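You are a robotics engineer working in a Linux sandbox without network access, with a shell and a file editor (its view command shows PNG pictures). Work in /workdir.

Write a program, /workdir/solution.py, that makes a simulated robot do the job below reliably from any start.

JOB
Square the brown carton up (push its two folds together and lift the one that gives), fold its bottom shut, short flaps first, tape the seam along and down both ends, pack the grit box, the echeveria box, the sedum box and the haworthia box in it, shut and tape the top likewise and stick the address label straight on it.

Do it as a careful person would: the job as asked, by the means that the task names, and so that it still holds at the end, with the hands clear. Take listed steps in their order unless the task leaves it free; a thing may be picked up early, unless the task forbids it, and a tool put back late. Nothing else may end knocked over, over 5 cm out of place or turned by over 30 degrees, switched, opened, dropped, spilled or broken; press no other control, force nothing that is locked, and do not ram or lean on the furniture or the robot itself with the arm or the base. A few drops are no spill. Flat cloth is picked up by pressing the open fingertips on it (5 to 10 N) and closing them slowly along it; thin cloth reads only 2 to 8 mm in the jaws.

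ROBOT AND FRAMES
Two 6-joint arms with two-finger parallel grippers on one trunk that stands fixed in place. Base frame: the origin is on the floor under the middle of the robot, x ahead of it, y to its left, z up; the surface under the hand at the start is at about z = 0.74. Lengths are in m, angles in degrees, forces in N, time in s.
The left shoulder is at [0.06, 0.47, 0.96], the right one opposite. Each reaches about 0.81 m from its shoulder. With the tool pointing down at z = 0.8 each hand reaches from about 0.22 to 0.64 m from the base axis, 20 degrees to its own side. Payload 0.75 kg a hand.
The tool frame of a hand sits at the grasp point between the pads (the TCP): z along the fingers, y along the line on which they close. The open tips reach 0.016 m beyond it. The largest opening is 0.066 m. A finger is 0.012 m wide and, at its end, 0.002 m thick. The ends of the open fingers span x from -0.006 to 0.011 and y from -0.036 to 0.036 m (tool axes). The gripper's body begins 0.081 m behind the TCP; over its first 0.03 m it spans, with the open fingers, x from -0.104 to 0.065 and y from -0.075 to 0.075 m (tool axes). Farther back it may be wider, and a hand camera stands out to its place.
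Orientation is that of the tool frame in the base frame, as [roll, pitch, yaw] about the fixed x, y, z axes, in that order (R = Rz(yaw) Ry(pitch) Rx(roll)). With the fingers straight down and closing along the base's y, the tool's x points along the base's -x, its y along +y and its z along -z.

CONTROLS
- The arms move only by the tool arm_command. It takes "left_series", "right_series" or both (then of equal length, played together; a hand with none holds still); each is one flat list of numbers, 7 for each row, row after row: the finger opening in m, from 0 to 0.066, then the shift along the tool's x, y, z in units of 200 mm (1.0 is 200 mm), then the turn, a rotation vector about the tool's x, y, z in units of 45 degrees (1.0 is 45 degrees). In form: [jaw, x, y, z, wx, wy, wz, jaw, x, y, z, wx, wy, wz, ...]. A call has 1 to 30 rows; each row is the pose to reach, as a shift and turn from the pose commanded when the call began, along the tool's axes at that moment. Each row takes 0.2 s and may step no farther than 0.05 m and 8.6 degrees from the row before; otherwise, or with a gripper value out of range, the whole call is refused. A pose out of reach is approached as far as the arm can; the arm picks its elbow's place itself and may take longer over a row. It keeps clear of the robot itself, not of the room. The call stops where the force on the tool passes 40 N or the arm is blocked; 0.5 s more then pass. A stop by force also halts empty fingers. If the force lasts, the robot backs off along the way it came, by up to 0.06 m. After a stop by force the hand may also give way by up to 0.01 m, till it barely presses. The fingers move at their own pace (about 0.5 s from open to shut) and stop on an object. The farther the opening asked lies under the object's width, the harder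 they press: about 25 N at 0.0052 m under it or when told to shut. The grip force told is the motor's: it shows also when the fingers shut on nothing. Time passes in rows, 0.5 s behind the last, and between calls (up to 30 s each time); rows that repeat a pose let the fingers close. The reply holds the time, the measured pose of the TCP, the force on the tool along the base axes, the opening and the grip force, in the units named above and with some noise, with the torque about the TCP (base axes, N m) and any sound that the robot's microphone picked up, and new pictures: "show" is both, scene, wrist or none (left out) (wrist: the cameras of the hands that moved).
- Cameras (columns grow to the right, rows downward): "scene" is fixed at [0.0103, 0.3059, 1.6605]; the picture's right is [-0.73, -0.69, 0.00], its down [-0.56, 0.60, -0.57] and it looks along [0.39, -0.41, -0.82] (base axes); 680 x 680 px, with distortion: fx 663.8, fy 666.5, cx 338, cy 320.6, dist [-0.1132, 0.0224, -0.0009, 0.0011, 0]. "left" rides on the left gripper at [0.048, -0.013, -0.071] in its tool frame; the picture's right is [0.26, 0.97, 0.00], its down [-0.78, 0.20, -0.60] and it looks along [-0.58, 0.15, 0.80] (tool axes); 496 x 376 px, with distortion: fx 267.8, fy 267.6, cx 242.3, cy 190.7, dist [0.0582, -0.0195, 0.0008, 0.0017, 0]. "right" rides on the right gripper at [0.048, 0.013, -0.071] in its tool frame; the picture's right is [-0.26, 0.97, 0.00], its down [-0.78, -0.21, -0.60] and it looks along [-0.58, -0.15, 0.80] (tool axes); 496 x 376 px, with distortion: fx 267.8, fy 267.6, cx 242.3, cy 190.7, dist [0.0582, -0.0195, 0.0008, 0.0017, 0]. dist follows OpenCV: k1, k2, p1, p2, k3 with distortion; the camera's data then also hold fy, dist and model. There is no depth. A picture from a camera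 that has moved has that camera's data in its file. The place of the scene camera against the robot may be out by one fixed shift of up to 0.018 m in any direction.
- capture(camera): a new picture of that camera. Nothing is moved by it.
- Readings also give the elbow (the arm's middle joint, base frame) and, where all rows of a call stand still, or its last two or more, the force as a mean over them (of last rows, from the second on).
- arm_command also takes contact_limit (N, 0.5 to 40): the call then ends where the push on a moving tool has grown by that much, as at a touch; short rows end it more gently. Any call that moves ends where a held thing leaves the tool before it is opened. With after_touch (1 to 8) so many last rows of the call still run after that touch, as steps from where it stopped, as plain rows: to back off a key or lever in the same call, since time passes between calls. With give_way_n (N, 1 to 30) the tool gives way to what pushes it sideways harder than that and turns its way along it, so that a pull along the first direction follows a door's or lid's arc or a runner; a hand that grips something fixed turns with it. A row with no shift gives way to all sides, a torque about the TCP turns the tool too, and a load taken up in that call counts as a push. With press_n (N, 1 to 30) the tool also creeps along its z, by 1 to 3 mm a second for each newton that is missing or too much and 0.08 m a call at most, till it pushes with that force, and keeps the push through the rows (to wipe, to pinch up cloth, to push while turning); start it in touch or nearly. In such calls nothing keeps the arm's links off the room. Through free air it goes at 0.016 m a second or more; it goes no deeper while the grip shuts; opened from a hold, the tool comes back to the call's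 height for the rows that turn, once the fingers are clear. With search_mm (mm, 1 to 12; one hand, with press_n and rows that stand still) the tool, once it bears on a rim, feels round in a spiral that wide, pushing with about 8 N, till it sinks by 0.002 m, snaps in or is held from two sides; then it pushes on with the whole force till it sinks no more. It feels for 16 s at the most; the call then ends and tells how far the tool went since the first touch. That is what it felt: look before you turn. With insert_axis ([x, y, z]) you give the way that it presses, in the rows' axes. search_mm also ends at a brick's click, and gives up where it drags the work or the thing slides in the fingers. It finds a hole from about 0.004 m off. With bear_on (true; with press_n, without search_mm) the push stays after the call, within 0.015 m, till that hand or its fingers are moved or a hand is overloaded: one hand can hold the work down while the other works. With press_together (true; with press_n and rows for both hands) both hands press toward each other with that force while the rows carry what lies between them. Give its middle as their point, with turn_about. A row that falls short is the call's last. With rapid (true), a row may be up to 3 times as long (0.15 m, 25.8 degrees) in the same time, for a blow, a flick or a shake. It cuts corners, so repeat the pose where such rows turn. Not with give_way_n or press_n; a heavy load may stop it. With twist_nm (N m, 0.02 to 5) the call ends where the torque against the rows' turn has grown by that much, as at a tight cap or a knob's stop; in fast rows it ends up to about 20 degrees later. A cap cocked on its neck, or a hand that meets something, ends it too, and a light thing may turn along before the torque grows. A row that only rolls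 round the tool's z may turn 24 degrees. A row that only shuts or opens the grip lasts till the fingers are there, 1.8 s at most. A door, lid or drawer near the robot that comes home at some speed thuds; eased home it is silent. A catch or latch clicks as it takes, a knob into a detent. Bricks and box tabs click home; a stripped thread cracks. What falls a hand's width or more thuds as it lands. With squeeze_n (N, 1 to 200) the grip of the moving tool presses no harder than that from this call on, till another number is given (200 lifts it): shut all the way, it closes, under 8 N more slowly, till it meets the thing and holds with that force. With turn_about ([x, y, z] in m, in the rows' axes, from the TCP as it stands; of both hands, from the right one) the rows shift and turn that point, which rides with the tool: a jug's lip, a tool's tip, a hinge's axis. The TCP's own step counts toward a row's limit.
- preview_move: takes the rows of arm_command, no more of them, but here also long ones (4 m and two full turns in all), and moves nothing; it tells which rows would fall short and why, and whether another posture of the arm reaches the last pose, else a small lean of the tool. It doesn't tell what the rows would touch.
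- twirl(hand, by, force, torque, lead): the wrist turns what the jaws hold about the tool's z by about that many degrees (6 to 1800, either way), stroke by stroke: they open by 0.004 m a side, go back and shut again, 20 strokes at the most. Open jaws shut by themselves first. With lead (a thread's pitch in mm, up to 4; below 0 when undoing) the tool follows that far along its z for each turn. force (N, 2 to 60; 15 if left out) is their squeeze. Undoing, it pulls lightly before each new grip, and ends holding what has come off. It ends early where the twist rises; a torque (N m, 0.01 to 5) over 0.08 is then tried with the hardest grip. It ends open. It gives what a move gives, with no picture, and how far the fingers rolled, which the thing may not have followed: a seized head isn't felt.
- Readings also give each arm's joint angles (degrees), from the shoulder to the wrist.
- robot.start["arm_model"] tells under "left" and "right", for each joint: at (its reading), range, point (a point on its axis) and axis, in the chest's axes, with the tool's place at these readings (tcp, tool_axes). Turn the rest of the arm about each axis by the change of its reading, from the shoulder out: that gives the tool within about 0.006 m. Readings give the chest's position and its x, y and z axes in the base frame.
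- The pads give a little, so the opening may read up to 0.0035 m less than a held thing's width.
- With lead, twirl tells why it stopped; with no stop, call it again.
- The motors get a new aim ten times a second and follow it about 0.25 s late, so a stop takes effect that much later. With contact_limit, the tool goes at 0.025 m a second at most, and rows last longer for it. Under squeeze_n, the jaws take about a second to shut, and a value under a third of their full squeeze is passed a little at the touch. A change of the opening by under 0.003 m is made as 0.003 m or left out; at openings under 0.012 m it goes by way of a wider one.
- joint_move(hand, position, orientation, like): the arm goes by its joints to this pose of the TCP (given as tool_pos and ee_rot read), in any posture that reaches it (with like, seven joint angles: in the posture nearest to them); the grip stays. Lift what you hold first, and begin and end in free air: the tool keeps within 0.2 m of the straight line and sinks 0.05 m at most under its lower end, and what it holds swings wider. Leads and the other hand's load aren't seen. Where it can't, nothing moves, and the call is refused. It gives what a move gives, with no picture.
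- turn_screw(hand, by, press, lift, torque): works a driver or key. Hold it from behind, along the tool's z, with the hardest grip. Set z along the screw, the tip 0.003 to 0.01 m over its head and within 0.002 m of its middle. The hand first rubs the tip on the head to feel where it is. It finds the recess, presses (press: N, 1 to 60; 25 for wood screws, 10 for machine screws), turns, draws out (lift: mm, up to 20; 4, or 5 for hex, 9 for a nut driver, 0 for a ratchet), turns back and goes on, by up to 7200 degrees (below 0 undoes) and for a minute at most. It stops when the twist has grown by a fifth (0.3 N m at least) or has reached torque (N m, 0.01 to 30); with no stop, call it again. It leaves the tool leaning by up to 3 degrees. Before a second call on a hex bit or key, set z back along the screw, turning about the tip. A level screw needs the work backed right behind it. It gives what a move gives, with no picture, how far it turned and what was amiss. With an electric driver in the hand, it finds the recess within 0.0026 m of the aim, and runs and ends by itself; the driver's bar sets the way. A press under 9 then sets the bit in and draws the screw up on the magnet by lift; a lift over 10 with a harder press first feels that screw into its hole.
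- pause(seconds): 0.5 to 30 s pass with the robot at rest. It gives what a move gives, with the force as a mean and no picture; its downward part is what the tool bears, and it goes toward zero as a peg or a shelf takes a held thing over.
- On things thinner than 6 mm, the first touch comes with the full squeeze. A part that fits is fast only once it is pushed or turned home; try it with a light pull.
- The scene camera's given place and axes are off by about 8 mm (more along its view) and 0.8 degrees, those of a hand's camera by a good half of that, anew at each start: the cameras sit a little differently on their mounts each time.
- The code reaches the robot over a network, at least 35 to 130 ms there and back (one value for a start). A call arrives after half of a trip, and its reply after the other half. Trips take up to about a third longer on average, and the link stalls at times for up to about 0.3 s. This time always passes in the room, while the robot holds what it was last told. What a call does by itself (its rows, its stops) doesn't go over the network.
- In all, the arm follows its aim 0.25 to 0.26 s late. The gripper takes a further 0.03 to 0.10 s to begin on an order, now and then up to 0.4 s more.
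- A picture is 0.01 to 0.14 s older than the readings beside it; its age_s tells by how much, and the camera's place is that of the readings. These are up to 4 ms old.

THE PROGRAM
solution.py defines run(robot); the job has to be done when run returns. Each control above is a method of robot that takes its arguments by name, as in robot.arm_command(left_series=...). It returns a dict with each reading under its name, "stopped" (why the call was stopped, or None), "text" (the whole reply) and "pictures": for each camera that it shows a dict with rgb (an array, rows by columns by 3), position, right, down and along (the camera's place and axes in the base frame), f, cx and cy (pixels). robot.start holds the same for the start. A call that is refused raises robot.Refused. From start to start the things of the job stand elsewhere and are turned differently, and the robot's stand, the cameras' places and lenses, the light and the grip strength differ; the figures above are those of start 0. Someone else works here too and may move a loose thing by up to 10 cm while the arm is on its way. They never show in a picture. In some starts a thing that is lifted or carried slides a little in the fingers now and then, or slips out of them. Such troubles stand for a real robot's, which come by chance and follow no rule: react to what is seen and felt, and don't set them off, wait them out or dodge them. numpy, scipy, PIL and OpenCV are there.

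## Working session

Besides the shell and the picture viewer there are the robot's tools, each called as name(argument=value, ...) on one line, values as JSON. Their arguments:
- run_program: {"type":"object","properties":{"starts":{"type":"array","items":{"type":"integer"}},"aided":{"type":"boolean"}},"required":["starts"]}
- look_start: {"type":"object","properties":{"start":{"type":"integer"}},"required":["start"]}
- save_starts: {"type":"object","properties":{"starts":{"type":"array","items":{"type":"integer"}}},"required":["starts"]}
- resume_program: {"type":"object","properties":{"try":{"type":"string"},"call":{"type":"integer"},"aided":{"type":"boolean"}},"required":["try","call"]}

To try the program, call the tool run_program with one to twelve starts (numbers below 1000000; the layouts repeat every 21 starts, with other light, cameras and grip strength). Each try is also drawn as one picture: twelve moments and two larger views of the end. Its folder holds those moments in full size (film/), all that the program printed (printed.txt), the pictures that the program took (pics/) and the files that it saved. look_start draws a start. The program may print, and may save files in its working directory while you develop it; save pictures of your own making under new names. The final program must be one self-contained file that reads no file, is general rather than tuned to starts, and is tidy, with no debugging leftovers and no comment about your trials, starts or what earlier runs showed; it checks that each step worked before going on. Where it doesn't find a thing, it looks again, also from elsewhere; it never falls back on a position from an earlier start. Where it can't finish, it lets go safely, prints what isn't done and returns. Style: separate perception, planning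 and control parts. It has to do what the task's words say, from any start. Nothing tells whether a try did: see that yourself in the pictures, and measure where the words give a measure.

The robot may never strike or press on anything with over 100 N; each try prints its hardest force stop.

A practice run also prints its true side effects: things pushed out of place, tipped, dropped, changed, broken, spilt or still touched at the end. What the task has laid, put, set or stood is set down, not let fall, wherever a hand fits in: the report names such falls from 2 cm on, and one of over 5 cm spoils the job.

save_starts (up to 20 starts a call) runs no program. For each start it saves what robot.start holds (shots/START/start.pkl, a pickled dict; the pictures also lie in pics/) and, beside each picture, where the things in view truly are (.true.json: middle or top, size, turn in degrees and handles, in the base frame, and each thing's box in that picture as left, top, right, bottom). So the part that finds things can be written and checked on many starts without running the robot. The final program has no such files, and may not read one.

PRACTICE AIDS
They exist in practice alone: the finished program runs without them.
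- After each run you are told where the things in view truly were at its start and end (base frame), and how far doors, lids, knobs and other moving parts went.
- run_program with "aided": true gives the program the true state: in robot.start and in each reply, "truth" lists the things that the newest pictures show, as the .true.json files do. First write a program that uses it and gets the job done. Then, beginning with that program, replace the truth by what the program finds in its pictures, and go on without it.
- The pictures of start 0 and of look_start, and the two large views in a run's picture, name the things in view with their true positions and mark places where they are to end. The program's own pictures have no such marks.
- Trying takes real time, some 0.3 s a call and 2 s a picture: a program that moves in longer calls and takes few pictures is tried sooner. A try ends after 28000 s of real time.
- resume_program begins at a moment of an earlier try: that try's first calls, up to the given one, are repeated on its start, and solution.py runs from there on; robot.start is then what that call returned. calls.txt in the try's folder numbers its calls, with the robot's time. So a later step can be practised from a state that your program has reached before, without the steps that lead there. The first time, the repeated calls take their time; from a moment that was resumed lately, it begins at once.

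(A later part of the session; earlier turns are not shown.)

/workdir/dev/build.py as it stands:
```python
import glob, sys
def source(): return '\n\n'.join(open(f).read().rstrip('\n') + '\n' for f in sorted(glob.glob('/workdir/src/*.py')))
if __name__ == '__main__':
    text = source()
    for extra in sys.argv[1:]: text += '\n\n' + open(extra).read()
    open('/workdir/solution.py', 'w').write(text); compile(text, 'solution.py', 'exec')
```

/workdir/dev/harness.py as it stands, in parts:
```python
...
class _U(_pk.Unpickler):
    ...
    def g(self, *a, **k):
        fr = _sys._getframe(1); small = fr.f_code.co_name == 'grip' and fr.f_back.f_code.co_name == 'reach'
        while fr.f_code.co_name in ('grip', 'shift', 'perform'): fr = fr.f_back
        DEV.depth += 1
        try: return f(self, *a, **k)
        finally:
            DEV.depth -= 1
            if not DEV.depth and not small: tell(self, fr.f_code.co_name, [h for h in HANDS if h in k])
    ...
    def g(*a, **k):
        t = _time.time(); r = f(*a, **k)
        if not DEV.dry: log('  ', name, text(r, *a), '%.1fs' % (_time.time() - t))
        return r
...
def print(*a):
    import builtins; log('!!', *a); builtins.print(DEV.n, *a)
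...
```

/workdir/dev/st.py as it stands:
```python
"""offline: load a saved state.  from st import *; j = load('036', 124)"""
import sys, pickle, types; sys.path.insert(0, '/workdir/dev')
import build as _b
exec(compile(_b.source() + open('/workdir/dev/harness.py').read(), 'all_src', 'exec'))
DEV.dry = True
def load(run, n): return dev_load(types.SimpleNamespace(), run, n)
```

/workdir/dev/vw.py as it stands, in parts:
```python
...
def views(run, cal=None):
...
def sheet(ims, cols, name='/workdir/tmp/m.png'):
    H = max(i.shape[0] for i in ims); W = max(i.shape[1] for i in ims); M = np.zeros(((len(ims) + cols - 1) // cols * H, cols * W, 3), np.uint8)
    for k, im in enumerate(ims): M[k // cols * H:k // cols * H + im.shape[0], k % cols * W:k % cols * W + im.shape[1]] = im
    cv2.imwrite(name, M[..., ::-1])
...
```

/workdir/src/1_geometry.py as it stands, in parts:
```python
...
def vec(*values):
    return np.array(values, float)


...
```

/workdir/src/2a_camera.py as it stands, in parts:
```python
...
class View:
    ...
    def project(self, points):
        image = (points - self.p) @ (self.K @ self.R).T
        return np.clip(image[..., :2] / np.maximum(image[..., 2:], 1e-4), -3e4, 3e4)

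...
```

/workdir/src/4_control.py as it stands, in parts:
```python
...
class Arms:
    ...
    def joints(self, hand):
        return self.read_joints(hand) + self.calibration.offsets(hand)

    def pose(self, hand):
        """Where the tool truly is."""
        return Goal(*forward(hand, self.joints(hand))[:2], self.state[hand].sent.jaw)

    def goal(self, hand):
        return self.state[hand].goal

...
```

View /workdir/tmp/m.png

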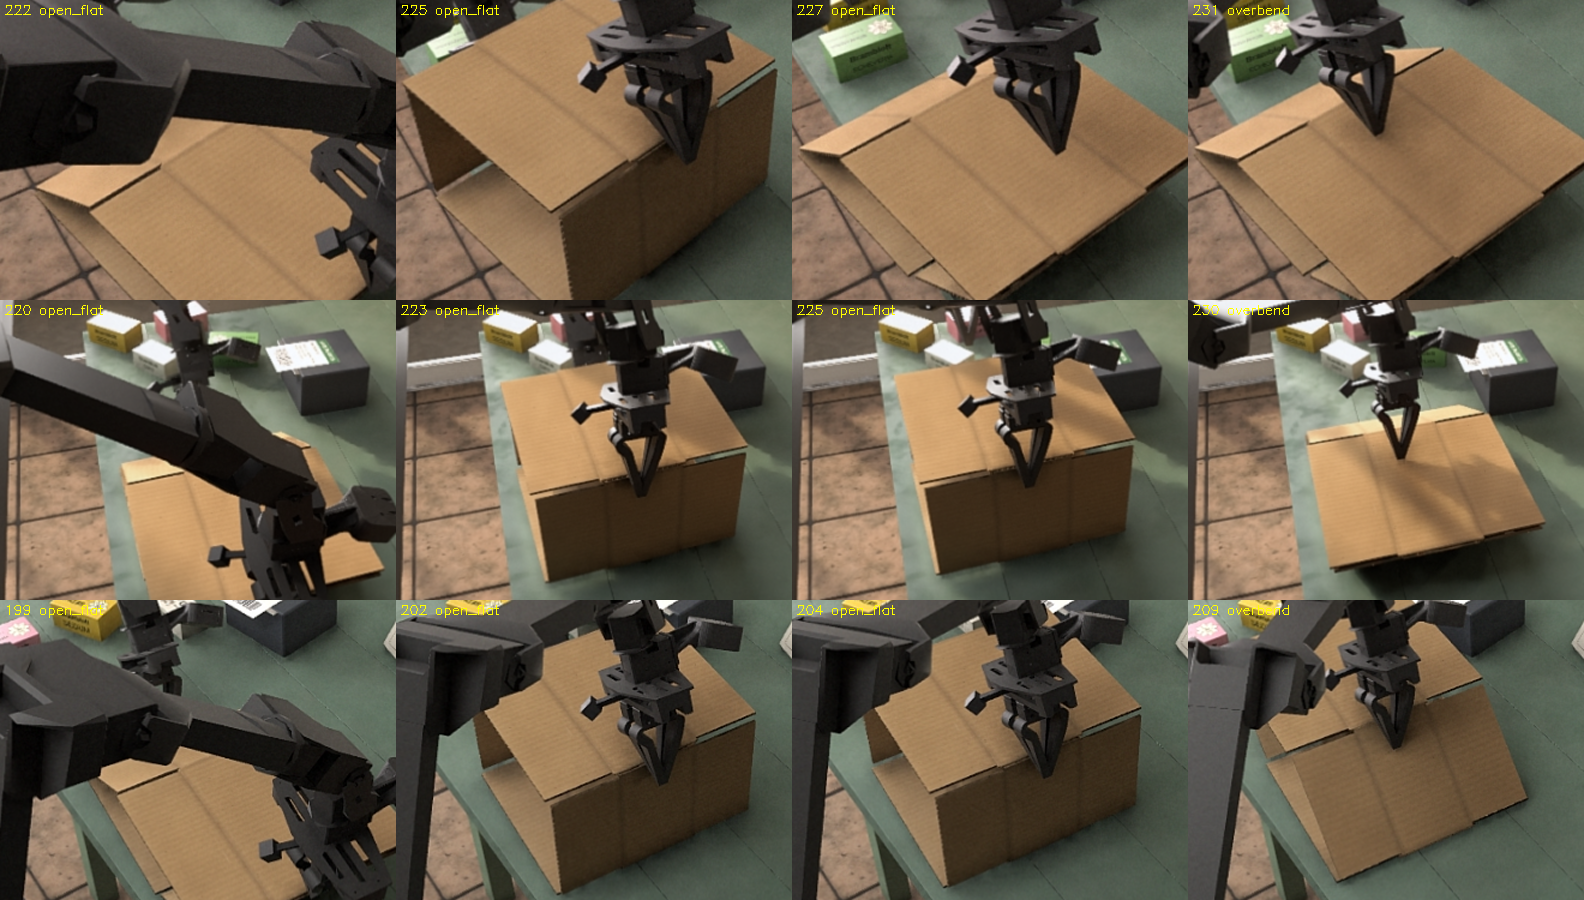

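```bash
cd /workdir && cat src/2b_things.py; grep -n "def find_carton" -A42 src/2d_finding.py; grep -h "find_carton" runs/073_start{0,5,6}/log.txt runs/072_start{3,8}/log.txt | grep "lw=9[23]" | awk 'NR%8==1' | cut -c1-150 | head -12
```

```text
# ----------------------------------------------------------------------------
# Perception: the things of the job
# ----------------------------------------------------------------------------

LENGTH, WIDTH, HEIGHT, FLAP, CARD = 0.22, 0.15, 0.096, 0.075, 0.0035
BOX_SIZES = {"grit": vec(0.075, 0.045, 0.032), "echeveria": vec(0.085, 0.05, 0.04),
             "sedum": vec(0.085, 0.05, 0.04), "haworthia": vec(0.085, 0.05, 0.04)}
BOX_COLOURS = {"grit": "white", "echeveria": "green", "sedum": "yellow", "haworthia": "pink"}
FLAT = vec(LENGTH + WIDTH, HEIGHT + 2 * FLAP, 0.009)
FEEDER, LABEL = vec(0.12, 0.118, 0.075), vec(0.07, 0.1, 0)
GUN, ROLLER, GUN_GRIP = vec(0.307, 0.125, 0.058), vec(0.1415, -0.0505, 0), vec(-0.046, -0.017, -0.002)
RING = np.array([(cos(a), sin(a), 0) for a in range(0, 360, 12)])
GUN_ROLL = np.vstack([vec(0.037, 0.0092, z) + 0.054 * RING for z in (-0.023, 0.024)])
GUN_TAPE = [np.vstack([ROLLER + z * UP + 0.0125 * RING for z in (-0.023, 0.024)]),
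            np.array([(x, y, z) for x, y in ((0.131, -0.056), (0.085, 0.0335)) for z in (-0.023, 0.024)])]
GUN_HUB = vec(0.037, 0.0092, 0.024) + 0.0362 * RING
GUN_HANDLE = np.vstack([Block(vec(-0.0853, -0.017, -0.0014), np.eye(3),
                              vec(0.1265, 0.013, 0.03) + 0.006 * axis).corners()
                        for axis in np.eye(3)])
BACKDROP = [Block(vec(0.89, -0.18, 0.86), ry(28), vec(0.2, 0.52, 0.38)),
            Block(vec(1.05, 0, TABLE + 0.6), np.eye(3), vec(0.2, 2, 1.2))]
RIGHT, FAR, LEFT, NEAR = range(4)


def standing_at(pose, size):
    """The block that stands on the table at a pose of x, y and yaw."""
    return Block(vec(pose[0], pose[1], TABLE + size[2] / 2), rz(pose[2]), size)


def pose_of(block):
    return vec(block.centre[0], block.centre[1], block.yaw)


def is_near(a, b, shift, turn):
    return norm(a[:2] - b[:2]) < shift and abs(wrap(a[2] - b[2])) < turn


def feeder_of(label):
    return standing_at((*label.at(0, 0.0335, 0)[:2], label.yaw), FEEDER)


def gun_blocks(gun):
    """The gun's handle, nose and roll."""
    parts = [((-0.085, -0.017), 0, (0.137, 0.022)), ((0.09, -0.035), 0, (0.13, 0.055))]
    parts += [((0.037, 0.009), turn, (0.106, 0.03)) for turn in range(0, 180, 30)]
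    return [Block(gun.at(*at, 0), gun.R @ rz(turn), vec(*size, GUN[2])) for at, turn, size in parts]


@dataclass(frozen=True)
class Carton:
    """The opened carton: "lying" with a mouth toward the robot, "bottom up" or "upright"."""
    stance: str
    pose: np.ndarray                    # x, y and yaw of its middle
    skew: float = 0.0                   # how far its end walls are from square
    flaps: tuple = (0, 0, 0, 0)         # how far each flap round the mouth leans in

    @property
    def depth(self):
        return HEIGHT + (0.001 if self.stance == "upright" else FLAP)

    @cached_property
    def rim(self):
        """The middle of the mouth, with x along the long walls and z out of the mouth."""
        x, y, yaw = self.pose
        if self.stance != "lying":
            return Block(vec(x, y, TABLE + self.depth), rz(yaw), np.zeros(3))
        R = rz(yaw) @ rx(90)
        middle = vec(x, y, TABLE + 0.003 + WIDTH / 2 * cos(self.skew))
        return Block(middle + R[:, 2] * HEIGHT / 2, R, np.zeros(3))

    def with_flaps(self, angles):
        return replace(self, flaps=tuple(angles.get(side, self.flaps[side]) for side in range(4)))

    def plates(self):
        """The walls, the flaps round the mouth, and the floor if there is one."""
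        walls, flaps = [], []
        if self.stance == "upright":
            walls.append(standing_at(self.pose, vec(LENGTH, WIDTH, 2 * CARD)))
        for side, lean in enumerate(self.flaps):
            short = side in (RIGHT, LEFT)
            axes = self.rim.R @ rz(90 * side + self.skew * short)
            out = self.rim.R @ rz(90 * side + self.skew * (not short))[:, 0]
            hinge = self.rim.centre + out * (LENGTH if short else WIDTH) / 2
            span = WIDTH if short else LENGTH
            walls.append(Block(hinge - axes[:, 2] * self.depth / 2, axes,
                               vec(CARD, span + CARD, self.depth)))
            axes = axes @ ry(-lean)
            flaps.append(Block(hinge + axes[:, 2] * FLAP / 2, axes, vec(CARD, span - CARD, FLAP)))
        return walls + flaps
96:def find_carton(cover, carton, rigid=False):
97-    """The opened carton, within a hand's width of where it is thought to be.
98-    Its flaps are taken to stand as they are thought to, unless the views speak against it."""
99-    def shaped(values):
100-        return replace(carton, pose=values[:3], skew=values[3], flaps=tuple(np.minimum(values[4:], 90)))
101-
102-    def score(values):
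103-        return cover.score(shaped(values).plates()) - 6 * np.abs(values[4:] - carton.flaps).sum()
104-
105-    views, shape = cover.views, np.r_[carton.skew, carton.flaps]
106-    centred = replace(carton, pose=np.zeros(3)).plates()
107-    inside = np.vstack([plate.lattice(0.12) for plate in centred]) * vec(0.9, 0.9, 1) - TABLE * UP
108-    poses = poses_round(carton.pose, 0.12, 0.015, carton.pose[2] + np.arange(-30, 31, 10))
109-    poses = [carton.pose, *leading(poses, colour_share(views, "card", poses, inside), 20)[0]]
110-    values = np.r_[best_of(lambda pose: score(np.r_[pose, shape]), poses, (0.006, 0.006, 3)), shape]
111-    if not rigid:
112-        for k in range(4, 8):
113-            values = max((np.r_[values[:k], angle, values[k + 1:]]
114-                          for angle in (values[k], *range(-60, 91, 15))), key=score)
115-        values = climb(score, values, (0.006, 0.006, 3, 4, 8, 8, 8, 8))
116-    return shaped(values), cover.sureness(shaped(values).plates())
117-
118-
119-def tape_share(views, rim, end=0, depths=(0.024, 0.032, 0.04, 0.046)):
120-    """The share of the seam, or of these depths on an end wall, where some view shows
121-    both edges of the tape. None if too little of it shows."""
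122-    across = np.linspace(-0.04, 0.04, 21)
123-    spots = (grid_points([end * (LENGTH + CARD) / 2], across, -vec(*depths)) if end else
124-             grid_points(np.linspace(-0.095, 0.095, 12), across, [CARD]))
125-    spots = rim.centre + spots[np.argsort(spots[:, 1], kind="stable")].reshape(21, -1, 3) @ rim.R.T
126-    edges = np.full(spots.shape[1], math.nan)
127-    for view in views:
128-        if unit(view.p - spots[10, 0]) @ rim.way(end, 0, not end) > 0.2:
129-            colours = view.sample(view.colours, spots)
130-            steps = np.sqrt((colours[2:] - colours[:-2]) ** 2 @ vec(1, 1, 0.6))
131-            edges = np.fmax(edges, np.fmin(steps[:7].max(0), steps[-7:].max(0)))
132-    shown = edges[np.isfinite(edges)]
133-    return float(np.mean(shown > 0.075)) if 2 * len(shown) >= len(edges) else None
134-
135-
136-def box_share(views, name, place):
137-    """How much of a box's top shows in its colour, in the view that shows it best."""
138-    top = place.at(0, 0, place.size[2] / 2) + grid_points(
323    find_carton [404 -101] -61.3 skew 0 flaps [-0. -0.  0. -2.] sure 2.06 | [410 -100 819] -62 Z[0.9 0.5 -0.0] bbf=0 fbf=0 lbf=0 lw=93 rbf=0 0.3s
809    find_carton [405 -155] -46.5 skew -2 flaps [ -2. -25.   0. -42.] sure 1.52 | [411 -154 790] -47 Z[-0.0 0.0 1.0] btf=-41 ftf=-20 ltf=0 lw=92 rtf
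279    find_carton [438 -84] -70.9 skew 3 flaps [ 1. -6.  2. -5.] sure 2.04 | [437 -83 819] -71 Z[0.9 0.3 -0.0] bbf=0 fbf=0 lbf=0 lw=93 rbf=0 0.1s
334    find_carton [404 -161] -46.9 skew 2 flaps [83. 90. 85. 90.] sure 1.94 | [398 -161 864] -47 Z[-0.0 0.0 -1.0] bbf=90 fbf=90 lbf=90 lw=92 rbf=90 0
512    find_carton [403 -154] -47.4 skew 2 flaps [76. 90. 85. 88.] sure 1.25 | [406 -156 864] -48 Z[-0.0 0.0 -1.0] bbf=90 fbf=90 lbf=90 lw=92 rbf=90 0
562    find_carton [410 -163] -48.2 skew 2 flaps [82. 90. 86. 90.] sure 1.16 | [408 -165 864] -49 Z[-0.0 0.0 -1.0] bbf=90 fbf=90 lbf=90 lw=92 rbf=90 0
790    find_carton [416 -171] -46.3 skew 2 flaps [81. 90. 86. 90.] sure 0.98 | [415 -174 864] -47 Z[-0.0 0.0 -1.0] bbf=90 fbf=90 lbf=90 lw=92 rbf=90 0
932    find_carton [404 -140] -48.6 skew -6 flaps [ 52. -37.   6.   8.] sure 1.26 | [400 -150 790] -51 Z[-0.0 0.0 1.0] btf=-41 ftf=-33 ltf=0 lw=92 rtf
```

```bash
cd /workdir && ./lg 073_start5 405 500 | cut -c1-190; echo; ./lg 073_start6 360 466 | cut -c1-190
```

```text
405 roll R e[-1 1 3] F[-6 -2 -4] w23 true [125 4 -50] est [117 -1 -32] tool [112 16 159]
406 MOVED red tape gun [0.587, -0.351, 0.929] 132.0 -> [0.55, -0.305, 1.049] 132.0 tilt 90 since 405 hand 0.18
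406 ODD arm_command {'heard': 'rip, rip'}
407 MOVED red tape gun [0.55, -0.305, 1.049] 132.0 -> [0.49, -0.246, 1.076] -45.0 tilt 91 since 406 hand 0.13
408 roll R e[2 -2 3] F[4 1 6] w22 true [109 6 15] est [103 2 18] tool [112 31 156]
410 roll_and_feel R e[0 -2 0] F[-2 -3 -3] w22 true [107 1 14] est [101 -3 18] tool [113 31 157]
411 MOVED red tape gun [0.488, -0.247, 1.075] -47.0 -> [0.449, -0.201, 1.071] -45.0 tilt 90 since 410 hand 0.09
411 ODD arm_command {'heard': 'rip, rip'}
412 roll R e[-3 3 1] F[3 1 0] w22 true [18 4 15] est [12 0 19] tool [112 31 157]
414 roll_tape L e[1 0 1] F[1 -2 19] w0 true [16 1 14] est [12 0 19] tool [113 32 157]
415 MOVED red tape gun [0.448, -0.201, 1.07] -45.0 -> [0.343, -0.085, 1.071] -48.0 tilt 90 since 414 hand 0.18
415 ODD arm_command {'heard': 'rip, rip, rip, rip'}
416 MOVED red tape gun [0.343, -0.085, 1.071] -48.0 -> [0.267, -0.002, 1.025] -47.0 tilt 89 since 415 hand 0.16
416 ODD arm_command {'heard': 'rip, rip, rip'}
417 roll R e[-2 1 2] F[-5 5 -2] w23 true [-125 4 -4] est [-116 0 12] tool [108 51 155]
419 roll_and_feel R e[0 0 2] F[-4 -7 -5] w23 true [-125 2 -2] est [-116 0 14] tool [109 52 155]
420 MOVED red tape gun [0.266, -0.001, 1.025] -47.0 -> [0.267, -0.002, 0.982] -47.0 tilt 89 since 419 hand 0.06
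420 ODD arm_command {'heard': 'rip'}
421 roll R e[1 -1 1] F[-5 3 -3] w23 true [-126 3 -44] est [-112 -2 -27] tool [107 52 155]
422 MOVED red tape gun [0.267, -0.002, 0.982] -47.0 -> [0.311, -0.046, 1.009] -46.0 tilt 90 since 421 hand 0.06
422 ODD arm_command {'heard': 'snap'}
423 roll R e[2 1 0] F[-2 9 -2] w23 true [-131 7 -49] est [-111 3 -38] tool [108 51 155]
424 MOVED red tape gun [0.311, -0.046, 1.009] -46.0 -> [0.394, -0.138, 1.142] -43.0 tilt 90 since 423 hand 0.14
425 roll R e[2 1 -2] F[4 6 0] w22 true [-72 3 85] est [-52 2 91] tool [111 48 156]
427 roll_tape L e[0 1 -5] F[0 0 -3] w0 true [-72 4 85] est [-52 1 91] tool [109 48 157]
428 MOVED red tape gun [0.394, -0.138, 1.142] -43.0 -> [0.552, -0.313, 1.1] 116.0 tilt 91 since 427 hand 0.19
429 glide R e[-2 0 5] F[-4 -1 -6] w22 | [418 -166 864] -46 b90 f90 l90 lw=92 r90
432 held_gun [111 39 165] was [114 34 149] sure 1.94 true [111 47 156] True
433 MOVED red tape gun [0.552, -0.314, 1.1] 116.0 -> [0.525, -0.281, 1.057] 96.0 tilt 79 since 432 hand 0.03
434 MOVED red tape gun [0.525, -0.281, 1.057] 96.0 -> [0.535, -0.509, 0.865] 10.0 tilt 12 since 433 hand 0.25
435 glide R e[0 1 1] F[1 0 -2] w22 | [418 -166 864] -46 b90 f90 l90 lw=92 r90
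436 MOVED red tape gun [0.535, -0.509, 0.865] 10.0 -> [0.511, -0.501, 0.778] 10.0 tilt 2 since 435 hand 0.12
437 put_gun_back R e[-1 1 0] F[-2 1 0] w22 | [418 -166 864] -46 b90 f90 l90 lw=92 r90
439 put_gun_back R e[0 0 7] F[-14 3 32] w22 | [418 -166 864] -46 b90 f90 l90 lw=92 r90
440 ODD arm_command {'stopped': 'stopped in row 1 (right hand): the force on the tool passed its limit at 41 N (the readings are from after the stop);
441 !! Could not shut and tape the bottom: a move was stopped: stopped in row 1 (right hand): the force on the tool passed its limit at 41 N (the read
442 MOVED red tape gun [0.514, -0.502, 0.769] 10.0 -> [0.541, -0.509, 0.859] 11.0 tilt 9 since 441 hand 0.10
443 retrace R e[3 0 5] F[3 -2 -9] w22 | [418 -166 864] -46 b90 f90 l90 lw=92 r90
454 carton [419 -166] -45.6 skew 1 flaps [90 90 90 90.] sure 1.39 | [418 -166 864] -46 b90 f90 l90 lw=92 r90
454 label [627 120] -89.6 sure 1.27 true [[0.628, 0.12, 0.815], -90.0]
454 see label refit update 2 [627 120] -89.6 sure 1.27 err [-1 0] 0
454 see haworthia refit update 2 [472 322] 60.8 sure 1.06 err [-2 -1] 1
454 see haworthia find update 2 [472 322] 60.8 sure 1.06 err [-2 -1] 1
454 see sedum refit update 2 [394 203] 85.1 sure 1.43 err [-2 -2] 0
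454 see echeveria refit update 2 [351 325] 164.6 sure 0.59 err [-3 1] -0
454 see echeveria find update 2 [351 268] 136.5 sure 0.75 err [-3 -56] -28
454 see grit refit update 2 [527 252] 46.5 sure 1.29 err [-2 -1] -0
457 long L e[0 0 1] F[-1 4 16] w66 | [418 -167 864] -46 b90 f90 l90 lw=92 r90
460 carton [419 -172] -45.2 skew 1 flaps [90 86 83 86.] sure 1.36 | [418 -169 864] -46 b90 f90 l90 lw=92 r90
461 MOVED red tape gun [0.54, -0.509, 0.86] 11.0 -> [0.577, -0.534, 0.769] 19.0 tilt 0 since 460 hand 0.06
461 ODD arm_command {'heard': 'thud'}
465 see gun refit approach 1 [574 -536] 18.5 sure 1.89 err [-3 -2] -0
466 see gun find search 1 [648 -526] 152.0 sure 0.66 err [71 8] -47
467 see gun find search 1 [648 -522] 157.8 sure 0.65 err [71 12] -41
468 see gun find search 1 [648 -522] 157.8 sure 0.65 err [71 12] -41
469 see gun find search 1 [648 -522] 157.8 sure 0.65 err [71 12] -41
469 !! Could not shut and tape the bottom: the gun cannot be found.
471 retrace L e[1 1 -4] F[-1 0 -3] w66 | [416 -167 864] -47 b90 f90 l90 lw=92 r90
481 carton [417 -168] -46.3 skew 1 flaps [90 90 90 90.] sure 1.37 | [416 -167 864] -47 b90 f90 l90 lw=92 r90
481 label [627 120] -89.6 sure 1.27 true [[0.628, 0.12, 0.815], -90.0]
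481 see label refit update 2 [627 120] -89.6 sure 1.27 err [-1 0] 0
481 see haworthia refit update 2 [473 323] 60.8 sure 1.06 err [-1 0] 1
481 see haworthia find update 2 [473 323] 60.8 sure 1.06 err [-1 0] 1
481 see sedum refit update 2 [394 203] 85.5 sure 1.42 err [-2 -2] 0
481 see grit refit update 2 [527 252] 46.5 sure 1.30 err [-2 -1] -0
484 long L e[0 0 1] F[-1 3 16] w66 | [416 -168 864] -46 b90 f90 l90 lw=92 r90
487 carton [417 -172] -45.2 skew 1 flaps [90 86 82 86.] sure 1.34 | [416 -169 864] -47 b90 f90 l90 lw=92 r90
490 see gun refit approach 1 [575 -536] 18.5 sure 1.86 err [-2 -2] -0
491 see gun find search 1 [648 -526] 152.0 sure 0.65 err [71 8] -47
492 see gun find search 1 [648 -522] 157.8 sure 0.65 err [71 12] -41
493 see gun find search 1 [648 -522] 157.8 sure 0.65 err [71 12] -41
494 see gun find search 1 [648 -522] 157.8 sure 0.65 err [71 12] -41
494 !! Could not shut and tape the bottom: the gun cannot be found.
496 retrace L e[0 0 -4] F[-1 2 -2] w66 | [416 -169 864] -47 b90 f90 l90 lw=92 r90
500 !! GAVE UP at step 4
500 !! end at call 500 real 707 s

360 roll_and_feel R e[-1 1 2] F[-4 -2 -6] w22 true [125 0 -45] est [119 1 -33] tool [124 22 148]
361 MOVED red tape gun [0.576, -0.351, 0.931] 134.0 -> [0.54, -0.306, 1.051] 134.0 tilt 90 since 360 hand 0.18
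361 ODD arm_command {'heard': 'rip'}
362 MOVED red tape gun [0.54, -0.306, 1.051] 134.0 -> [0.478, -0.246, 1.075] -47.0 tilt 90 since 361 hand 0.13
362 ODD arm_command {'heard': 'rip'}
363 roll R e[3 -2 1] F[4 2 4] w22 true [108 1 14] est [105 1 17] tool [121 34 146]
364 MOVED red tape gun [0.478, -0.246, 1.075] -47.0 -> [0.436, -0.205, 1.071] -52.0 tilt 90 since 363 hand 0.09
364 ODD arm_command {'heard': 'rip, rip'}
365 roll R e[-2 0 2] F[-1 -2 -2] w22 true [22 -3 14] est [17 -2 18] tool [123 32 146]
367 roll_tape L e[-1 0 -2] F[1 -1 17] w0 true [19 -3 15] est [16 -3 17] tool [121 34 146]
368 MOVED red tape gun [0.435, -0.204, 1.071] -53.0 -> [0.328, -0.086, 1.071] -48.0 tilt 90 since 367 hand 0.19
368 ODD arm_command {'heard': 'rip, rip, rip, rip'}
369 MOVED red tape gun [0.328, -0.086, 1.071] -48.0 -> [0.25, -0.005, 1.022] -47.0 tilt 89 since 368 hand 0.16
369 ODD arm_command {'heard': 'rip, rip, rip'}
370 roll R e[-3 1 2] F[-5 0 -4] w23 true [-127 -1 -8] est [-113 -1 11] tool [117 54 141]
372 roll_and_feel R e[-1 -1 2] F[-4 -6 -6] w23 true [-127 0 -6] est [-113 -1 11] tool [116 52 142]
373 MOVED red tape gun [0.25, -0.004, 1.022] -47.0 -> [0.251, -0.003, 0.98] -47.0 tilt 89 since 372 hand 0.06
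373 ODD arm_command {'heard': 'rip'}
374 roll R e[0 0 3] F[-5 4 -4] w23 true [-126 1 -46] est [-111 0 -29] tool [116 51 141]
375 MOVED red tape gun [0.251, -0.003, 0.98] -47.0 -> [0.294, -0.048, 1.007] -47.0 tilt 89 since 374 hand 0.06
375 ODD arm_command {'heard': 'snap'}
376 roll R e[1 1 1] F[-2 11 -4] w23 true [-133 2 -52] est [-110 2 -41] tool [117 54 142]
377 MOVED red tape gun [0.294, -0.048, 1.007] -47.0 -> [0.381, -0.142, 1.145] -47.0 tilt 90 since 376 hand 0.14
378 roll R e[1 0 0] F[4 6 1] w22 true [-63 0 87] est [-48 1 90] tool [120 43 146]
380 roll_tape L e[1 1 -4] F[-1 -1 -3] w0 true [-63 0 87] est [-48 0 91] tool [119 43 146]
381 MOVED red tape gun [0.381, -0.142, 1.145] -47.0 -> [0.541, -0.313, 1.1] 115.0 tilt 90 since 380 hand 0.20
382 glide R e[-1 1 3] F[-5 -1 -6] w22 | [404 -166 864] -46 b90 f90 l90 lw=92 r90
385 held_gun [113 34 150] was [114 34 149] sure 3.07 true [121 41 146] True
386 MOVED red tape gun [0.541, -0.314, 1.1] 116.0 -> [0.483, -0.248, 1.197] 97.0 tilt 98 since 385 hand 0.14
387 MOVED red tape gun [0.483, -0.248, 1.197] 97.0 -> [0.567, -0.517, 0.87] 0.0 tilt 12 since 386 hand 0.30
388 glide R e[1 1 2] F[1 0 -2] w22 | [404 -166 864] -46 b90 f90 l90 lw=92 r90
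389 MOVED red tape gun [0.567, -0.517, 0.87] 0.0 -> [0.541, -0.512, 0.776] 0.0 tilt 2 since 388 hand 0.12
390 put_gun_back R e[-1 1 3] F[-10 2 17] w22 | [404 -166 864] -46 b90 f90 l90 lw=92 r90
391 ODD arm_command {'stopped': 'stopped in row 3 (right hand): the force on the tool passed its limit at 48 N (the readings are from after the stop);
392 put_gun_back R e[0 0 0] F[-2 2 10] w22 | [404 -166 864] -46 b90 f90 l90 lw=92 r90
392 !! Could not shut and tape the bottom: a move was stopped: stopped in row 3 (right hand): the force on the tool passed its limit at 48 N (the read
393 MOVED red tape gun [0.541, -0.512, 0.776] 0.0 -> [0.57, -0.517, 0.877] 1.0 tilt 13 since 392 hand 0.09
394 retrace R e[4 1 9] F[2 0 -9] w22 | [404 -166 864] -46 b90 f90 l90 lw=92 r90
395 MOVED red tape gun [0.57, -0.517, 0.877] 1.0 -> [0.475, -0.24, 1.203] 98.0 tilt 100 since 394 hand 0.44
396 MOVED red tape gun [0.475, -0.24, 1.203] 98.0 -> [0.54, -0.31, 1.11] -76.0 tilt 89 since 395 hand 0.09
397 glide R e[-7 6 10] F[-2 -1 -5] w22 | [404 -166 864] -46 b90 f90 l90 lw=92 r90
400 held_gun [115 31 147] was [114 34 149] sure 3.13 true [120 35 149] True
401 MOVED red tape gun [0.541, -0.31, 1.11] -76.0 -> [0.476, -0.243, 1.205] 98.0 tilt 101 since 400 hand 0.14
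402 MOVED red tape gun [0.476, -0.243, 1.205] 98.0 -> [0.571, -0.524, 0.875] 0.0 tilt 14 since 401 hand 0.30
403 glide R e[2 -2 9] F[1 0 0] w22 | [404 -166 864] -46 b90 f90 l90 lw=92 r90
404 MOVED red tape gun [0.571, -0.524, 0.875] 0.0 -> [0.547, -0.517, 0.781] 0.0 tilt 3 since 403 hand 0.12
405 put_gun_back R e[2 -1 9] F[-9 2 13] w22 | [404 -166 864] -46 b90 f90 l90 lw=92 r90
406 ODD arm_command {'stopped': 'stopped in row 3 (right hand): the force on the tool passed its limit at 46 N (the readings are from after the stop);
407 put_gun_back R e[0 0 0] F[-2 2 11] w22 | [404 -166 864] -46 b90 f90 l90 lw=92 r90
407 !! While backing out, a move was stopped: stopped in row 3 (right hand): the force on the tool passed its limit at 46 N (the readings are from aft
418 carton [412 -161] -45.6 skew 0 flaps [90 90 90 90.] sure 1.60 | [404 -166 864] -46 b90 f90 l90 lw=92 r90?
418 label [667 96] -78.5 sure 1.46 true [[0.662, 0.095, 0.815], -79.0]
418 see label refit update 2 [667 96] -78.5 sure 1.46 err [5 1] 0
418 see haworthia refit update 2 [349 258] 2.3 sure 1.51 err [4 1] 2
418 see sedum refit update 2 [475 265] 117.0 sure 1.67 err [4 1] 0
418 see grit refit update 2 [587 191] 93.4 sure 1.47 err [5 1] -1
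419 see gun find search 1 [561 -511] 2.5 sure 1.64 err [14 6] 2
422 long L e[1 1 -1] F[-2 2 17] w66 | [404 -166 864] -46 b90 f90 l90 lw=92 r90
425 carton [412 -163] -45.9 skew 0 flaps [90 90 90 90.] sure 1.41 | [404 -166 864] -46 b90 f90 l90 lw=92 r90
426 !! Could not shut and tape the bottom: the right arm finds no free way.
428 retrace R e[7 -2 8] F[-2 0 0] w22 | [404 -166 864] -46 b90 f90 l90 lw=92 r90
430 retrace L e[0 0 -5] F[0 0 -4] w66 | [404 -167 864] -46 b90 f90 l90 lw=92 r90
431 MOVED red tape gun [0.55, -0.518, 0.769] 1.0 -> [0.525, -0.233, 1.14] 95.0 tilt 102 since 430 hand 0.48
432 MOVED red tape gun [0.525, -0.233, 1.14] 95.0 -> [0.566, -0.293, 1.114] 31.0 tilt 98 since 431 hand 0.06
433 glide R e[-8 2 11] F[-2 -1 -4] w22 | [404 -167 864] -46 b90 f90 l90 lw=92 r90
436 held_gun [76 32 171] was [114 34 149] sure 3.84 true [82 34 171] True
437 MOVED red tape gun [0.566, -0.293, 1.113] 31.0 -> [0.518, -0.229, 1.121] 99.0 tilt 97 since 436 hand 0.07
438 MOVED red tape gun [0.518, -0.229, 1.121] 99.0 -> [0.568, -0.521, 0.88] 0.0 tilt 12 since 437 hand 0.21
439 glide R e[3 0 11] F[2 0 -2] w22 | [404 -167 864] -46 b90 f90 l90? lw=92 r90
440 MOVED red tape gun [0.568, -0.521, 0.88] 0.0 -> [0.544, -0.515, 0.782] 0.0 tilt 2 since 439 hand 0.11
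441 put_gun_back R e[2 -1 7] F[-2 0 0] w22 | [404 -167 864] -46 b90 f90 l90 lw=92 r90
443 put_gun_back R e[3 -2 14] F[-16 3 33] w22 | [404 -167 864] -46 b90 f90 l90 lw=92 r90
444 MOVED red tape gun [0.544, -0.516, 0.782] 0.0 -> [0.55, -0.514, 0.769] 4.0 tilt 0 since 443 hand 0.05
444 ODD arm_command {'stopped': 'stopped in row 1 (right hand): the force on the tool passed its limit at 41 N (the readings are from after the stop);
445 !! While backing out, a move was stopped: stopped in row 1 (right hand): the force on the tool passed its limit at 41 N (the readings are from aft
454 carton [412 -163] -45.2 skew 0 flaps [90 90 90 90.] sure 1.61 | [404 -167 864] -46 b90 f90 l90 lw=92 r90?
454 label [667 96] -78.5 sure 1.46 true [[0.662, 0.095, 0.815], -79.0]
454 see label refit update 2 [667 96] -78.5 sure 1.46 err [5 1] 0
454 see haworthia refit update 2 [350 258] 2.3 sure 1.52 err [5 1] 2
454 see sedum refit update 2 [475 265] 117.0 sure 1.67 err [4 1] 0
454 see grit refit update 2 [587 191] 93.8 sure 1.48 err [5 1] -0
457 long L e[0 2 -1] F[-1 2 18] w66 | [404 -168 864] -46 b90 f90 l90 lw=92 r90
460 carton [412 -164] -45.9 skew 0 flaps [90 90 90 90.] sure 1.42 | [404 -168 864] -46 b90 f90 l90 lw=92 r90
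460 !! Could not shut and tape the bottom: the right arm finds no free way.
462 retrace L e[1 0 -4] F[-1 1 -3] w66 | [404 -169 864] -46 b90 f90 l90 lw=92 r90
466 !! GAVE UP at step 4
466 !! end at call 466 real 730 s
```

```bash
cd /workdir && sed -n 190,430p src/3b_plans.py; grep "^392 !!" runs/073_start6/log.txt; grep -n "def find_held_gun" -A28 src/2d_finding.py
```

```text
def short_flap_way(rim, hand, most):
    """From outside a short flap, with it far into the carton, and back out."""
    end = END[hand]

    def at(angle, roll, away=0.0):
        reach = np.interp(angle, (0, 80), (0.062, 0.04))
        normal = rim.way(end * cos(angle), 0, sin(angle))
        point = rim.at(end * (0.1065 - reach * sin(angle)), 0, reach * cos(angle))
        return touch_goal(point + normal * (CARD + away), normal,
                          aim(rim.yaw + 90 + 90 * end, np.interp(angle, (45, 110), (35, 18)), roll),
                          0 if away else np.interp(angle, (0, 45), (0, 6)))

    def way(roll):
        return ([at(0, roll, 0.025).shifted(rim.way(0.04 * end, 0, 0.04)), at(0, roll, 0.025)]
                + [at(angle, roll) for angle in np.linspace(0, most, 10)]
                + [at(75, roll, 0.01), at(60, roll, 0.02),
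                   at(60, roll, 0.02).shifted(rim.way(0.06 * end, 0, 0.05))])

    return easiest(hand, map(way, (90, -90)))


def wedge_way(rim):
    """The open right fingers going down between the short flaps, to keep both under the rim."""
    def way(twist):
        down = touch_goal(rim.at(0, -0.032, -0.018), UP, aim(rim.yaw - 90 + twist, 0), 0, OPEN)
        return [down.shifted(0.115 * UP), down.shifted(0.04 * UP), down]

    return easiest("right", map(way, (-20, 20)))


def flap_pinch(rim, angle, jaw, back=0.0):
    """The left fingers round the far long flap's end, with that flap at the given angle."""
    R = rim.R @ rx(angle)
    goal = tip_goal(rim.at(0, WIDTH / 2 - CARD / 2, 0) + R @ vec(-0.088 - back, 0, 0.052),
                    R @ aim(0, 75), jaw)
    return goal if jaw else replace(goal, push=-3 * UP, twist=rim.way(min(angle / 130, 0.3), 0, 0))


def against(pinch, pusher):
    """The pinch, bracing the carton against the other hand's level push."""
    force = -pusher.push * vec(1, 1, 0)
    return replace(pinch, push=pinch.push + force,
                   twist=pinch.twist + np.cross(pusher.tip - pinch.tip, force) * UP)


def near_flap_way(rim, start):
    """From outside the near long flap, with it down flat, and back out."""
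    def at(angle, roll, away=0.0):
        reach = np.interp(angle, (-40, 0, 90), (0.055, 0.062, 0.05))
        normal = rim.way(0, -cos(angle), sin(angle))
        point = rim.at(np.interp(angle, (45, 80), (-0.035, 0.035)),
                       reach * sin(angle) - WIDTH / 2 + CARD, reach * cos(angle))
        return touch_goal(point + normal * (CARD + away), normal, aim(rim.yaw + 90, 25, roll),
                          0 if away else np.interp(angle - start, (0, 25), (0, 5)))

    outside = at(start, 90).shifted(rim.way(0, -0.04, 0))
    return ([outside.shifted(0.07 * UP), outside]
            + [at(angle, 90) for angle in np.linspace(start, 90, 2 + int((90 - start) / 12))]
            + [at(90, 90).shifted(rim.way(0.02, -0.03, 0.06))])


def seam_press_way(rim):
    """The open left fingers laying both long flaps flat, near the left end."""
    down = touch_goal(rim.at(-0.065, 0, CARD), UP, aim(rim.yaw, 45), 12, OPEN)
    return [down.shifted(rim.way(0, 0.02, 0.1)), down.shifted(rim.way(0, 0.02, 0.06)),
            down.shifted(0.01 * UP, push=-4 * UP), down]


def steady_way(rim):
    """The left fingers bearing on the far long flap, clear of the gun's way."""
    down = touch_goal(rim.at(-0.05, 0.052, CARD), UP, aim(rim.yaw - 48, 55), 15)
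    return [down.shifted(0.03 * UP), down.shifted(0.01 * UP), down]


def gun_grip(gun):
    return Goal(gun.at(*GUN_GRIP), aim(gun.yaw, 48, 180), 0.045)


def gripped_gun():
    """The gun in the tool's axes, as that grip should leave it."""
    R = aim(0, 53, 180).T
    return Block(-R @ GUN_GRIP, R, GUN)


def carrying(held, place):
    """The goal that puts a thing, given in the tool's axes, at its place."""
    R = place.R @ held.R.T
    return Goal(place.centre - R @ held.centre, R, 0.0)


def gun_lift(grip):
    """The way from a grip on the lying gun up over it.
    The grip is turned a little where the wrist could not take it."""
    def posture(turn, rise=0.0):
        q = inverse("right", grip.p + rise * UP, rz(turn) @ grip.R)
        if q is None:
            raise Failure("the tape gun is out of reach")
        return q

    turn = max((0, 3, -3, 6, -6), key=lambda turn: min(joint_margin(posture(turn)), 8,
                                                       posture(turn, 0.015)[4]))
    low, raised = posture(turn), posture(turn, 0.015)
    return joint_way("right", [low, raised, raised - 10 * SHOULDER_LIFT], grip.jaw)


def gun_goal(held, rim, x, z, pitch, push=(0, 0)):
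    """The goal that puts the held gun's roller at x and z from the rim's middle. A positive
    pitch leans the handle to the left end. The gun rocks in the fingers as on a spring."""
    axes = rim.R @ ry(-pitch) @ frame(vec(0, -1, 0), vec(1, 0, 0))
    push = rim.way(push[0], 0, push[1])
    torque = -(np.cross(GUN_CENTRE - GUN_GRIP, GUN_WEIGHT * axes[2])
               + np.cross(ROLLER - GUN_GRIP, push @ axes))
    rocked = held.R @ rz(GUN_GIVE * torque[2])
    R = axes @ rocked.T
    return Goal(rim.at(x, 0, z) - R @ (held.at(*GUN_GRIP) + rocked @ (ROLLER - GUN_GRIP)), R, 0.0, push)


def gun_way(held, rim, *stations):
    """Goals through stations of (x, z, pitch, push along x, push along z)."""
    stations = np.array([station + (0,) * (5 - len(station)) for station in stations], float)
    rows = [stations[0]]
    for a, b in zip(stations, stations[1:]):
        rows += list(np.linspace(a, b, 2 + int(abs(b[2] - a[2]) / 7))[1:])
    return [gun_goal(held, rim, *row[:3], row[3:]) for row in rows]


WALL, TOP = 0.1255, 0.0155
TAPING = {
    "bring": [(0.16, 0.05, 0), (0.19, 0.02, -8), (0.16, -0.05, -45)],
    "start": [(WALL, -0.05, -45), (WALL, -0.047, -45, -6)],
    "climb": [(WALL, -0.04, -45, -6, 1), (WALL, 0, -40, -6, 1), (WALL, 0.024, -24, -4, 1),
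              (0.102, 0.028, -10), (0.1, 0.028, 10), (0.1, TOP, 15), (0.098, TOP, 15, 0, -6)],
    "first half": [(0.098, TOP, 15, 0, -6), (0.09, TOP, 15, -1.5, -6), (0.02, TOP, 5, -1.5, -6)],
    "second half": [(0.02, TOP, 5, -1.5, -6), (-0.095, TOP, 45, -1.5, -6), (-0.14, TOP, 55, -1.5, -4),
                    (-0.14, -0.002, 58), (-WALL, -0.002, 58), (-WALL, -0.008, 58, 6)],
    "descend": [(-WALL, -0.013, 58, 7, -1), (-WALL, -0.052, 58, 8, -1), (-WALL, -0.052, 58, 8)],
    "cut": [(-WALL, -0.052, 58, 6), (-WALL, -0.052, 40, 4), (-WALL - 0.003, -0.05, 30, 4)],
    "cut deeper": [(-WALL - 0.003, -0.05, 30, 4), (-WALL - 0.008, -0.052, 18, 5)],
    "leave": [(-0.16, -0.04, 30), (-0.165, 0.05, 30), (-0.15, 0.11, 30), (-0.05, 0.09, 10)]}


def shifting_way(hand, pose, place, room):
    """The shut fingers on an end wall, sliding the carton to its place against the other hand."""
    def way(twist, lean, roll):
        def at(pose, away=0.0):
            carton = standing_at(pose, vec(LENGTH, WIDTH, HEIGHT))
            return touch_goal(carton.at(END[hand] * (LENGTH / 2 + CARD + away), 0, 0.005),
                              carton.way(END[hand], 0, 0),
                              aim(carton.yaw + 90 + 90 * END[hand] + twist, lean, roll), 0 if away else 6)

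        return [at(pose, 0.03).shifted(0.05 * UP), at(pose, 0.012), at(pose), at(place),
                at(place, 0.012), at(place, 0.03).shifted(0.05 * UP)]

    return max((way(*how) for how in itertools.product((0, -30, 30), (55, 45), (0, 180))),
               key=lambda way: merit(hand, way, room))


def end_viewpoint(rim, room):
    """A pose from which the right hand sees the right end wall; None if there is none."""
    goals = (viewpoint(rim.at(LENGTH / 2, 0, -0.03), rim.yaw + turn, dip, distance, 24)
             for dip in (40, 52) for turn in (145, 130) for distance in (0.3, 0.24))
    return next((goal for goal in goals if merit("right", [goal], room) >= 1), None)


def turning_ways(rim, place):
    """The ways of both hands to clamp the carton's end walls, turn it over and set it down.
    The open left fingers roll it and the shut right ones are its pivot. The left ones hold
    only while they are nearly square to the wall, so it is first slid to where the wrist has room."""
    start, home = rim.at(0, 0, -0.06), place.at(0, 0, 0.063)
    aside, high, low = (place.at(0.065, 0, z) for z in (start[2] - TABLE, 0.18, 0.063))

    def clamp(centre, yaw, roll, lean, away=0.0):
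        along = rz(yaw)[:, 0]
        reach, force = LENGTH / 2 + CARD + away, 0 if away else 9
        return (touch_goal(centre - reach * along, -along,
                           rz(yaw) @ ry(lean) @ rx(roll) @ aim(0, 90), force, OPEN),
                touch_goal(centre + reach * along, along, aim(yaw + 150, 55), force))

    steps = {"near": [clamp(start + 0.04 * UP, rim.yaw, -180, 45, 0.025),
                      clamp(start, rim.yaw, -180, 40, 0.008)],
             "clamp": [clamp(start, rim.yaw, -180, 40)],
             "lift": [clamp(aside, place.yaw, -180, 30), clamp(aside, place.yaw, -180, 11),
                      clamp(high, place.yaw, -180, 0)],
             "roll": [clamp(high, place.yaw, roll, 0) for roll in range(-165, 1, 15)],
             "lower": [clamp(low + rise * UP, place.yaw, 0, lean)
                       for rise, lean in ((0.06, 6), (0.012, 11))],
             "down": [clamp(low - 0.002 * UP, place.yaw, 0, 11)],
             "slide": [clamp(centre - 0.002 * UP, place.yaw, 0, 35) for centre in (low, home)],
             "leave": [clamp(home, place.yaw, 0, 35, 0.008),
                       clamp(home + 0.06 * UP, place.yaw, 0, 40, 0.025)]}
    return {name: dict(zip(HANDS, map(list, zip(*pairs)))) for name, pairs in steps.items()}


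def spreading_way(rim, hand):
    """From inside a long flap, with it outward and down, and back up."""
    side, most = -END[hand], 45 if hand == "left" else 72
    R = aim(rim.yaw + 5, 45, 30) if hand == "left" else aim(rim.yaw + 180, 20, -90)

    def at(angle, away=0.0):
        normal = rim.way(0, -side * cos(angle), sin(angle))
        reach = np.interp(angle, (0, 60), (0.062, 0.052))
        point = rim.at(0.015, side * (WIDTH / 2 + reach * sin(angle)), reach * cos(angle))
        return touch_goal(point + normal * (CARD / 2 + away), normal, R,
                          0 if away else np.interp(angle, (0, 24), (0, 6)))

    return ([at(0, 0.016).shifted(0.05 * UP), at(0, 0.016)]
            + [at(angle) for angle in np.linspace(0, most, 7)]
            + [at(0.4 * most, 0.01), at(0.4 * most, 0.01).shifted(0.06 * UP)])


LABEL_SIDE, LABEL_BITE = 0.035, 0.013


def label_ways(label, rim, roll):
    """The left hand's ways to pinch the label's free end, peel it off, and lay it on a flap."""
    R = aim(label.yaw + 90, 76, roll)

    def at_feeder(back, rise, jaw):
        return tip_goal(label.at(0, LABEL_BITE - 0.05 - back, rise), R, jaw)

    def at_carton(back, rise, dip, jaw=0.0):
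        return tip_goal(rim.at(LABEL_BITE - 0.05 - back, LABEL_SIDE, CARD + rise),
                        aim(rim.yaw, 90 - dip, roll), jaw)

    return {"enter": [at_feeder(0.05, 0.03, 0.035), at_feeder(0.03, 0.002, 0.035),
                      at_feeder(0, 0.001, 0.035)],
            "peel": [at_feeder(0.004, 0.015, 0.0), at_feeder(0.025, 0.045, 0.0),
                     at_feeder(0.07, 0.11, 0.0)],
            "bring": [at_carton(0, 0.085, 8)],
            "lay": [at_carton(-0.002, 0.035, 8), at_carton(0, 0.007, 22)],
            "leave": [at_carton(0, 0.008, 24, 0.008), at_carton(0.03, 0.012, 24, 0.008),
                      at_carton(0.07, 0.06, 24, 0.008)]}


def label_press(rim, x, jaw, force=5.0, rise=0.0):
    """The right fingertips on the label."""
    return touch_goal(rim.at(x, LABEL_SIDE, CARD + rise), UP, aim(rim.yaw + 180, 25),
                      0 if rise else force, jaw)
392 !! Could not shut and tape the bottom: a move was stopped: stopped in row 3 (right hand): the force on the tool passed its limit at 48 N (the readings are from after the stop); the commanded pose is now the measured one.
173:def find_held_gun(views, tool, held):
174-    """The gun in the tool's axes; between flat fingers it can only shift, and droop.
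175-    Since it is known to be there, a third of the usual likeness will do."""
176-    def model(values):
177-        R = held.R @ ry(values[3])
178-        shift = np.clip(values[:3], (-0.04, -0.005, -0.05), (0.04, 0.005, 0.05))
179-        centre = held.at(*shift) + (held.R - R) @ vec(0.07, 0, 0)
180-        return Block(tool.p + tool.R @ centre, tool.R @ R, GUN)
181-
182-    starts = [vec(0, 0, -0.116 * sin(droop), droop) for droop in range(-15, 16, 5)]
183-    gun, sureness = fit_gun(views, model, starts, (0.004, 0.003, 0.004, 3))
184-    return Block((gun.centre - tool.p) @ tool.R, tool.R.T @ gun.R, GUN), 3 * sureness
185-
186-
187-class Scene:
188-    """What is known of the table and of the things on it."""
189-    GRIDS = {"flat": (0.015, 180, 7.5), "gun": (0.012, 360, 7.5), "label": (0.008, 360, 10)}
190-
191-    def __init__(self):
192-        self.table = None
193-        self.things = {}
194-        self.carton = None
195-
196-    def blocks(self, *without):
197-        blocks = [block for name, block in self.things.items() if name not in without]
198-        if "label" in self.things and "feeder" not in without:
199-            blocks.append(feeder_of(self.things["label"]))
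200-        if self.carton and "carton" not in without:
201-            blocks += self.carton.plates()
```

```bash
cd /workdir && ./py - <<'E'
from vw import *
ims=[]
for run, ns in (('073_start6', (388,390,392)), ('073_start5',(437,439,443))):
    V={v.meta['n']:v for v in views(run)}
    for n in ns:
        v=V[n]; g=v.meta['truth']['red tape gun']; print(run,n,g)
        q=v.meta['read']['right']
        u=v.project(vec(*g['centre'])+vec(-.05,0,.02)); r=110; px=460; s=px/(2*r)
        im=cv2.warpAffine(v.rgb,np.array([[s,0,px/2-s*u[0]],[0,s,px/2-s*u[1]]]),(px,px),flags=cv2.INTER_CUBIC)
        cv2.putText(im,'%s %d'%(run,n),(4,14),0,.45,(255,255,0),1); ims.append(im)
sheet(ims,3)
from st import *
for run, ns in (('073_start6/', (389,391)), ('073_start5/',(436,438))):
    for n in ns:
        j=load(run,n); a=j.arms; P=a.pose('right'); G=a.goal('right'); print(run,n,'tool',P.p,'z axis',P.R[:,2],'lean',math.degrees(math.acos(-P.R[2,2])),'x',P.R[:,0],'y',P.R[:,1],'goal',G.p, a.joints('right'))
E
```

```text
0 073_start6 388 {'name': 'red tape gun', 'centre': [0.567, -0.517, 0.87], 'size': [0.307, 0.125, 0.058], 'yaw': 0.0, 'tilt': 12, 'foot_top_z': [0.806, 0.933], 'handles': [[0.476, -0.535, 0.85]], 'n': 388}
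0 073_start6 390 {'name': 'red tape gun', 'centre': [0.541, -0.512, 0.776], 'size': [0.307, 0.125, 0.058], 'yaw': 0.0, 'tilt': 2, 'foot_top_z': [0.742, 0.811], 'handles': [[0.448, -0.529, 0.773]], 'n': 390}
0 073_start6 392 {'name': 'red tape gun', 'centre': [0.541, -0.512, 0.776], 'size': [0.307, 0.125, 0.058], 'yaw': 0.0, 'tilt': 2, 'foot_top_z': [0.742, 0.811], 'handles': [[0.448, -0.529, 0.773]], 'n': 392}
0 073_start5 437 {'name': 'red tape gun', 'centre': [0.511, -0.501, 0.778], 'size': [0.307, 0.125, 0.058], 'yaw': 10.0, 'tilt': 2, 'foot_top_z': [0.744, 0.812], 'handles': [[0.421, -0.534, 0.775]], 'n': 437}
0 073_start5 439 {'name': 'red tape gun', 'centre': [0.511, -0.501, 0.778], 'size': [0.307, 0.125, 0.058], 'yaw': 10.0, 'tilt': 2, 'foot_top_z': [0.743, 0.813], 'handles': [[0.422, -0.534, 0.774]], 'n': 439}
0 073_start5 443 {'name': 'red tape gun', 'centre': [0.541, -0.509, 0.859], 'size': [0.307, 0.125, 0.058], 'yaw': 11.0, 'tilt': 9, 'foot_top_z': [0.805, 0.912], 'handles': [[0.453, -0.544, 0.849]], 'n': 443}
389 073_start6/ 389 tool [ 0.4982 -0.5284  0.7714] z axis [ 0.8227  0.0014 -0.5684] lean 55.36021574444669 x [ 0.5684 -0.0033  0.8227] y [-0.0007 -1.     -0.0035] goal [ 0.4997 -0.5292  0.7683] [-12.1082  33.2687 134.1822 165.2655  43.1508   4.0955]
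391 073_start6/ 391 tool [ 0.4972 -0.5291  0.7707] z axis [ 0.8208  0.0001 -0.5712] lean 55.16270212845698 x [ 0.5712 -0.0063  0.8208] y [-0.0036 -1.     -0.0052] goal [ 0.4972 -0.5291  0.7707] [-12.2082  33.2687 134.2822 165.2655  43.0508   4.1955]
436 073_start5/ 436 tool [ 0.4609 -0.5294  0.7741] z axis [ 0.8214  0.147  -0.5511] lean 56.55737221876063 x [0.544  0.0883 0.8344] y [ 0.1713 -0.9852 -0.0075] goal [ 0.4623 -0.5299  0.774 ] [-20.562   32.3279 139.7127 146.1056  49.8239   5.8215]
438 073_start5/ 438 tool [ 0.4618 -0.5301  0.7731] z axis [ 0.825   0.1459 -0.5459] lean 56.91082729085053 x [0.5378 0.094  0.8378] y [ 0.1736 -0.9848 -0.0009] goal [ 0.4622 -0.5299  0.7665] [-20.662   32.8279 139.5127 146.3056  50.4239   5.1215]
```

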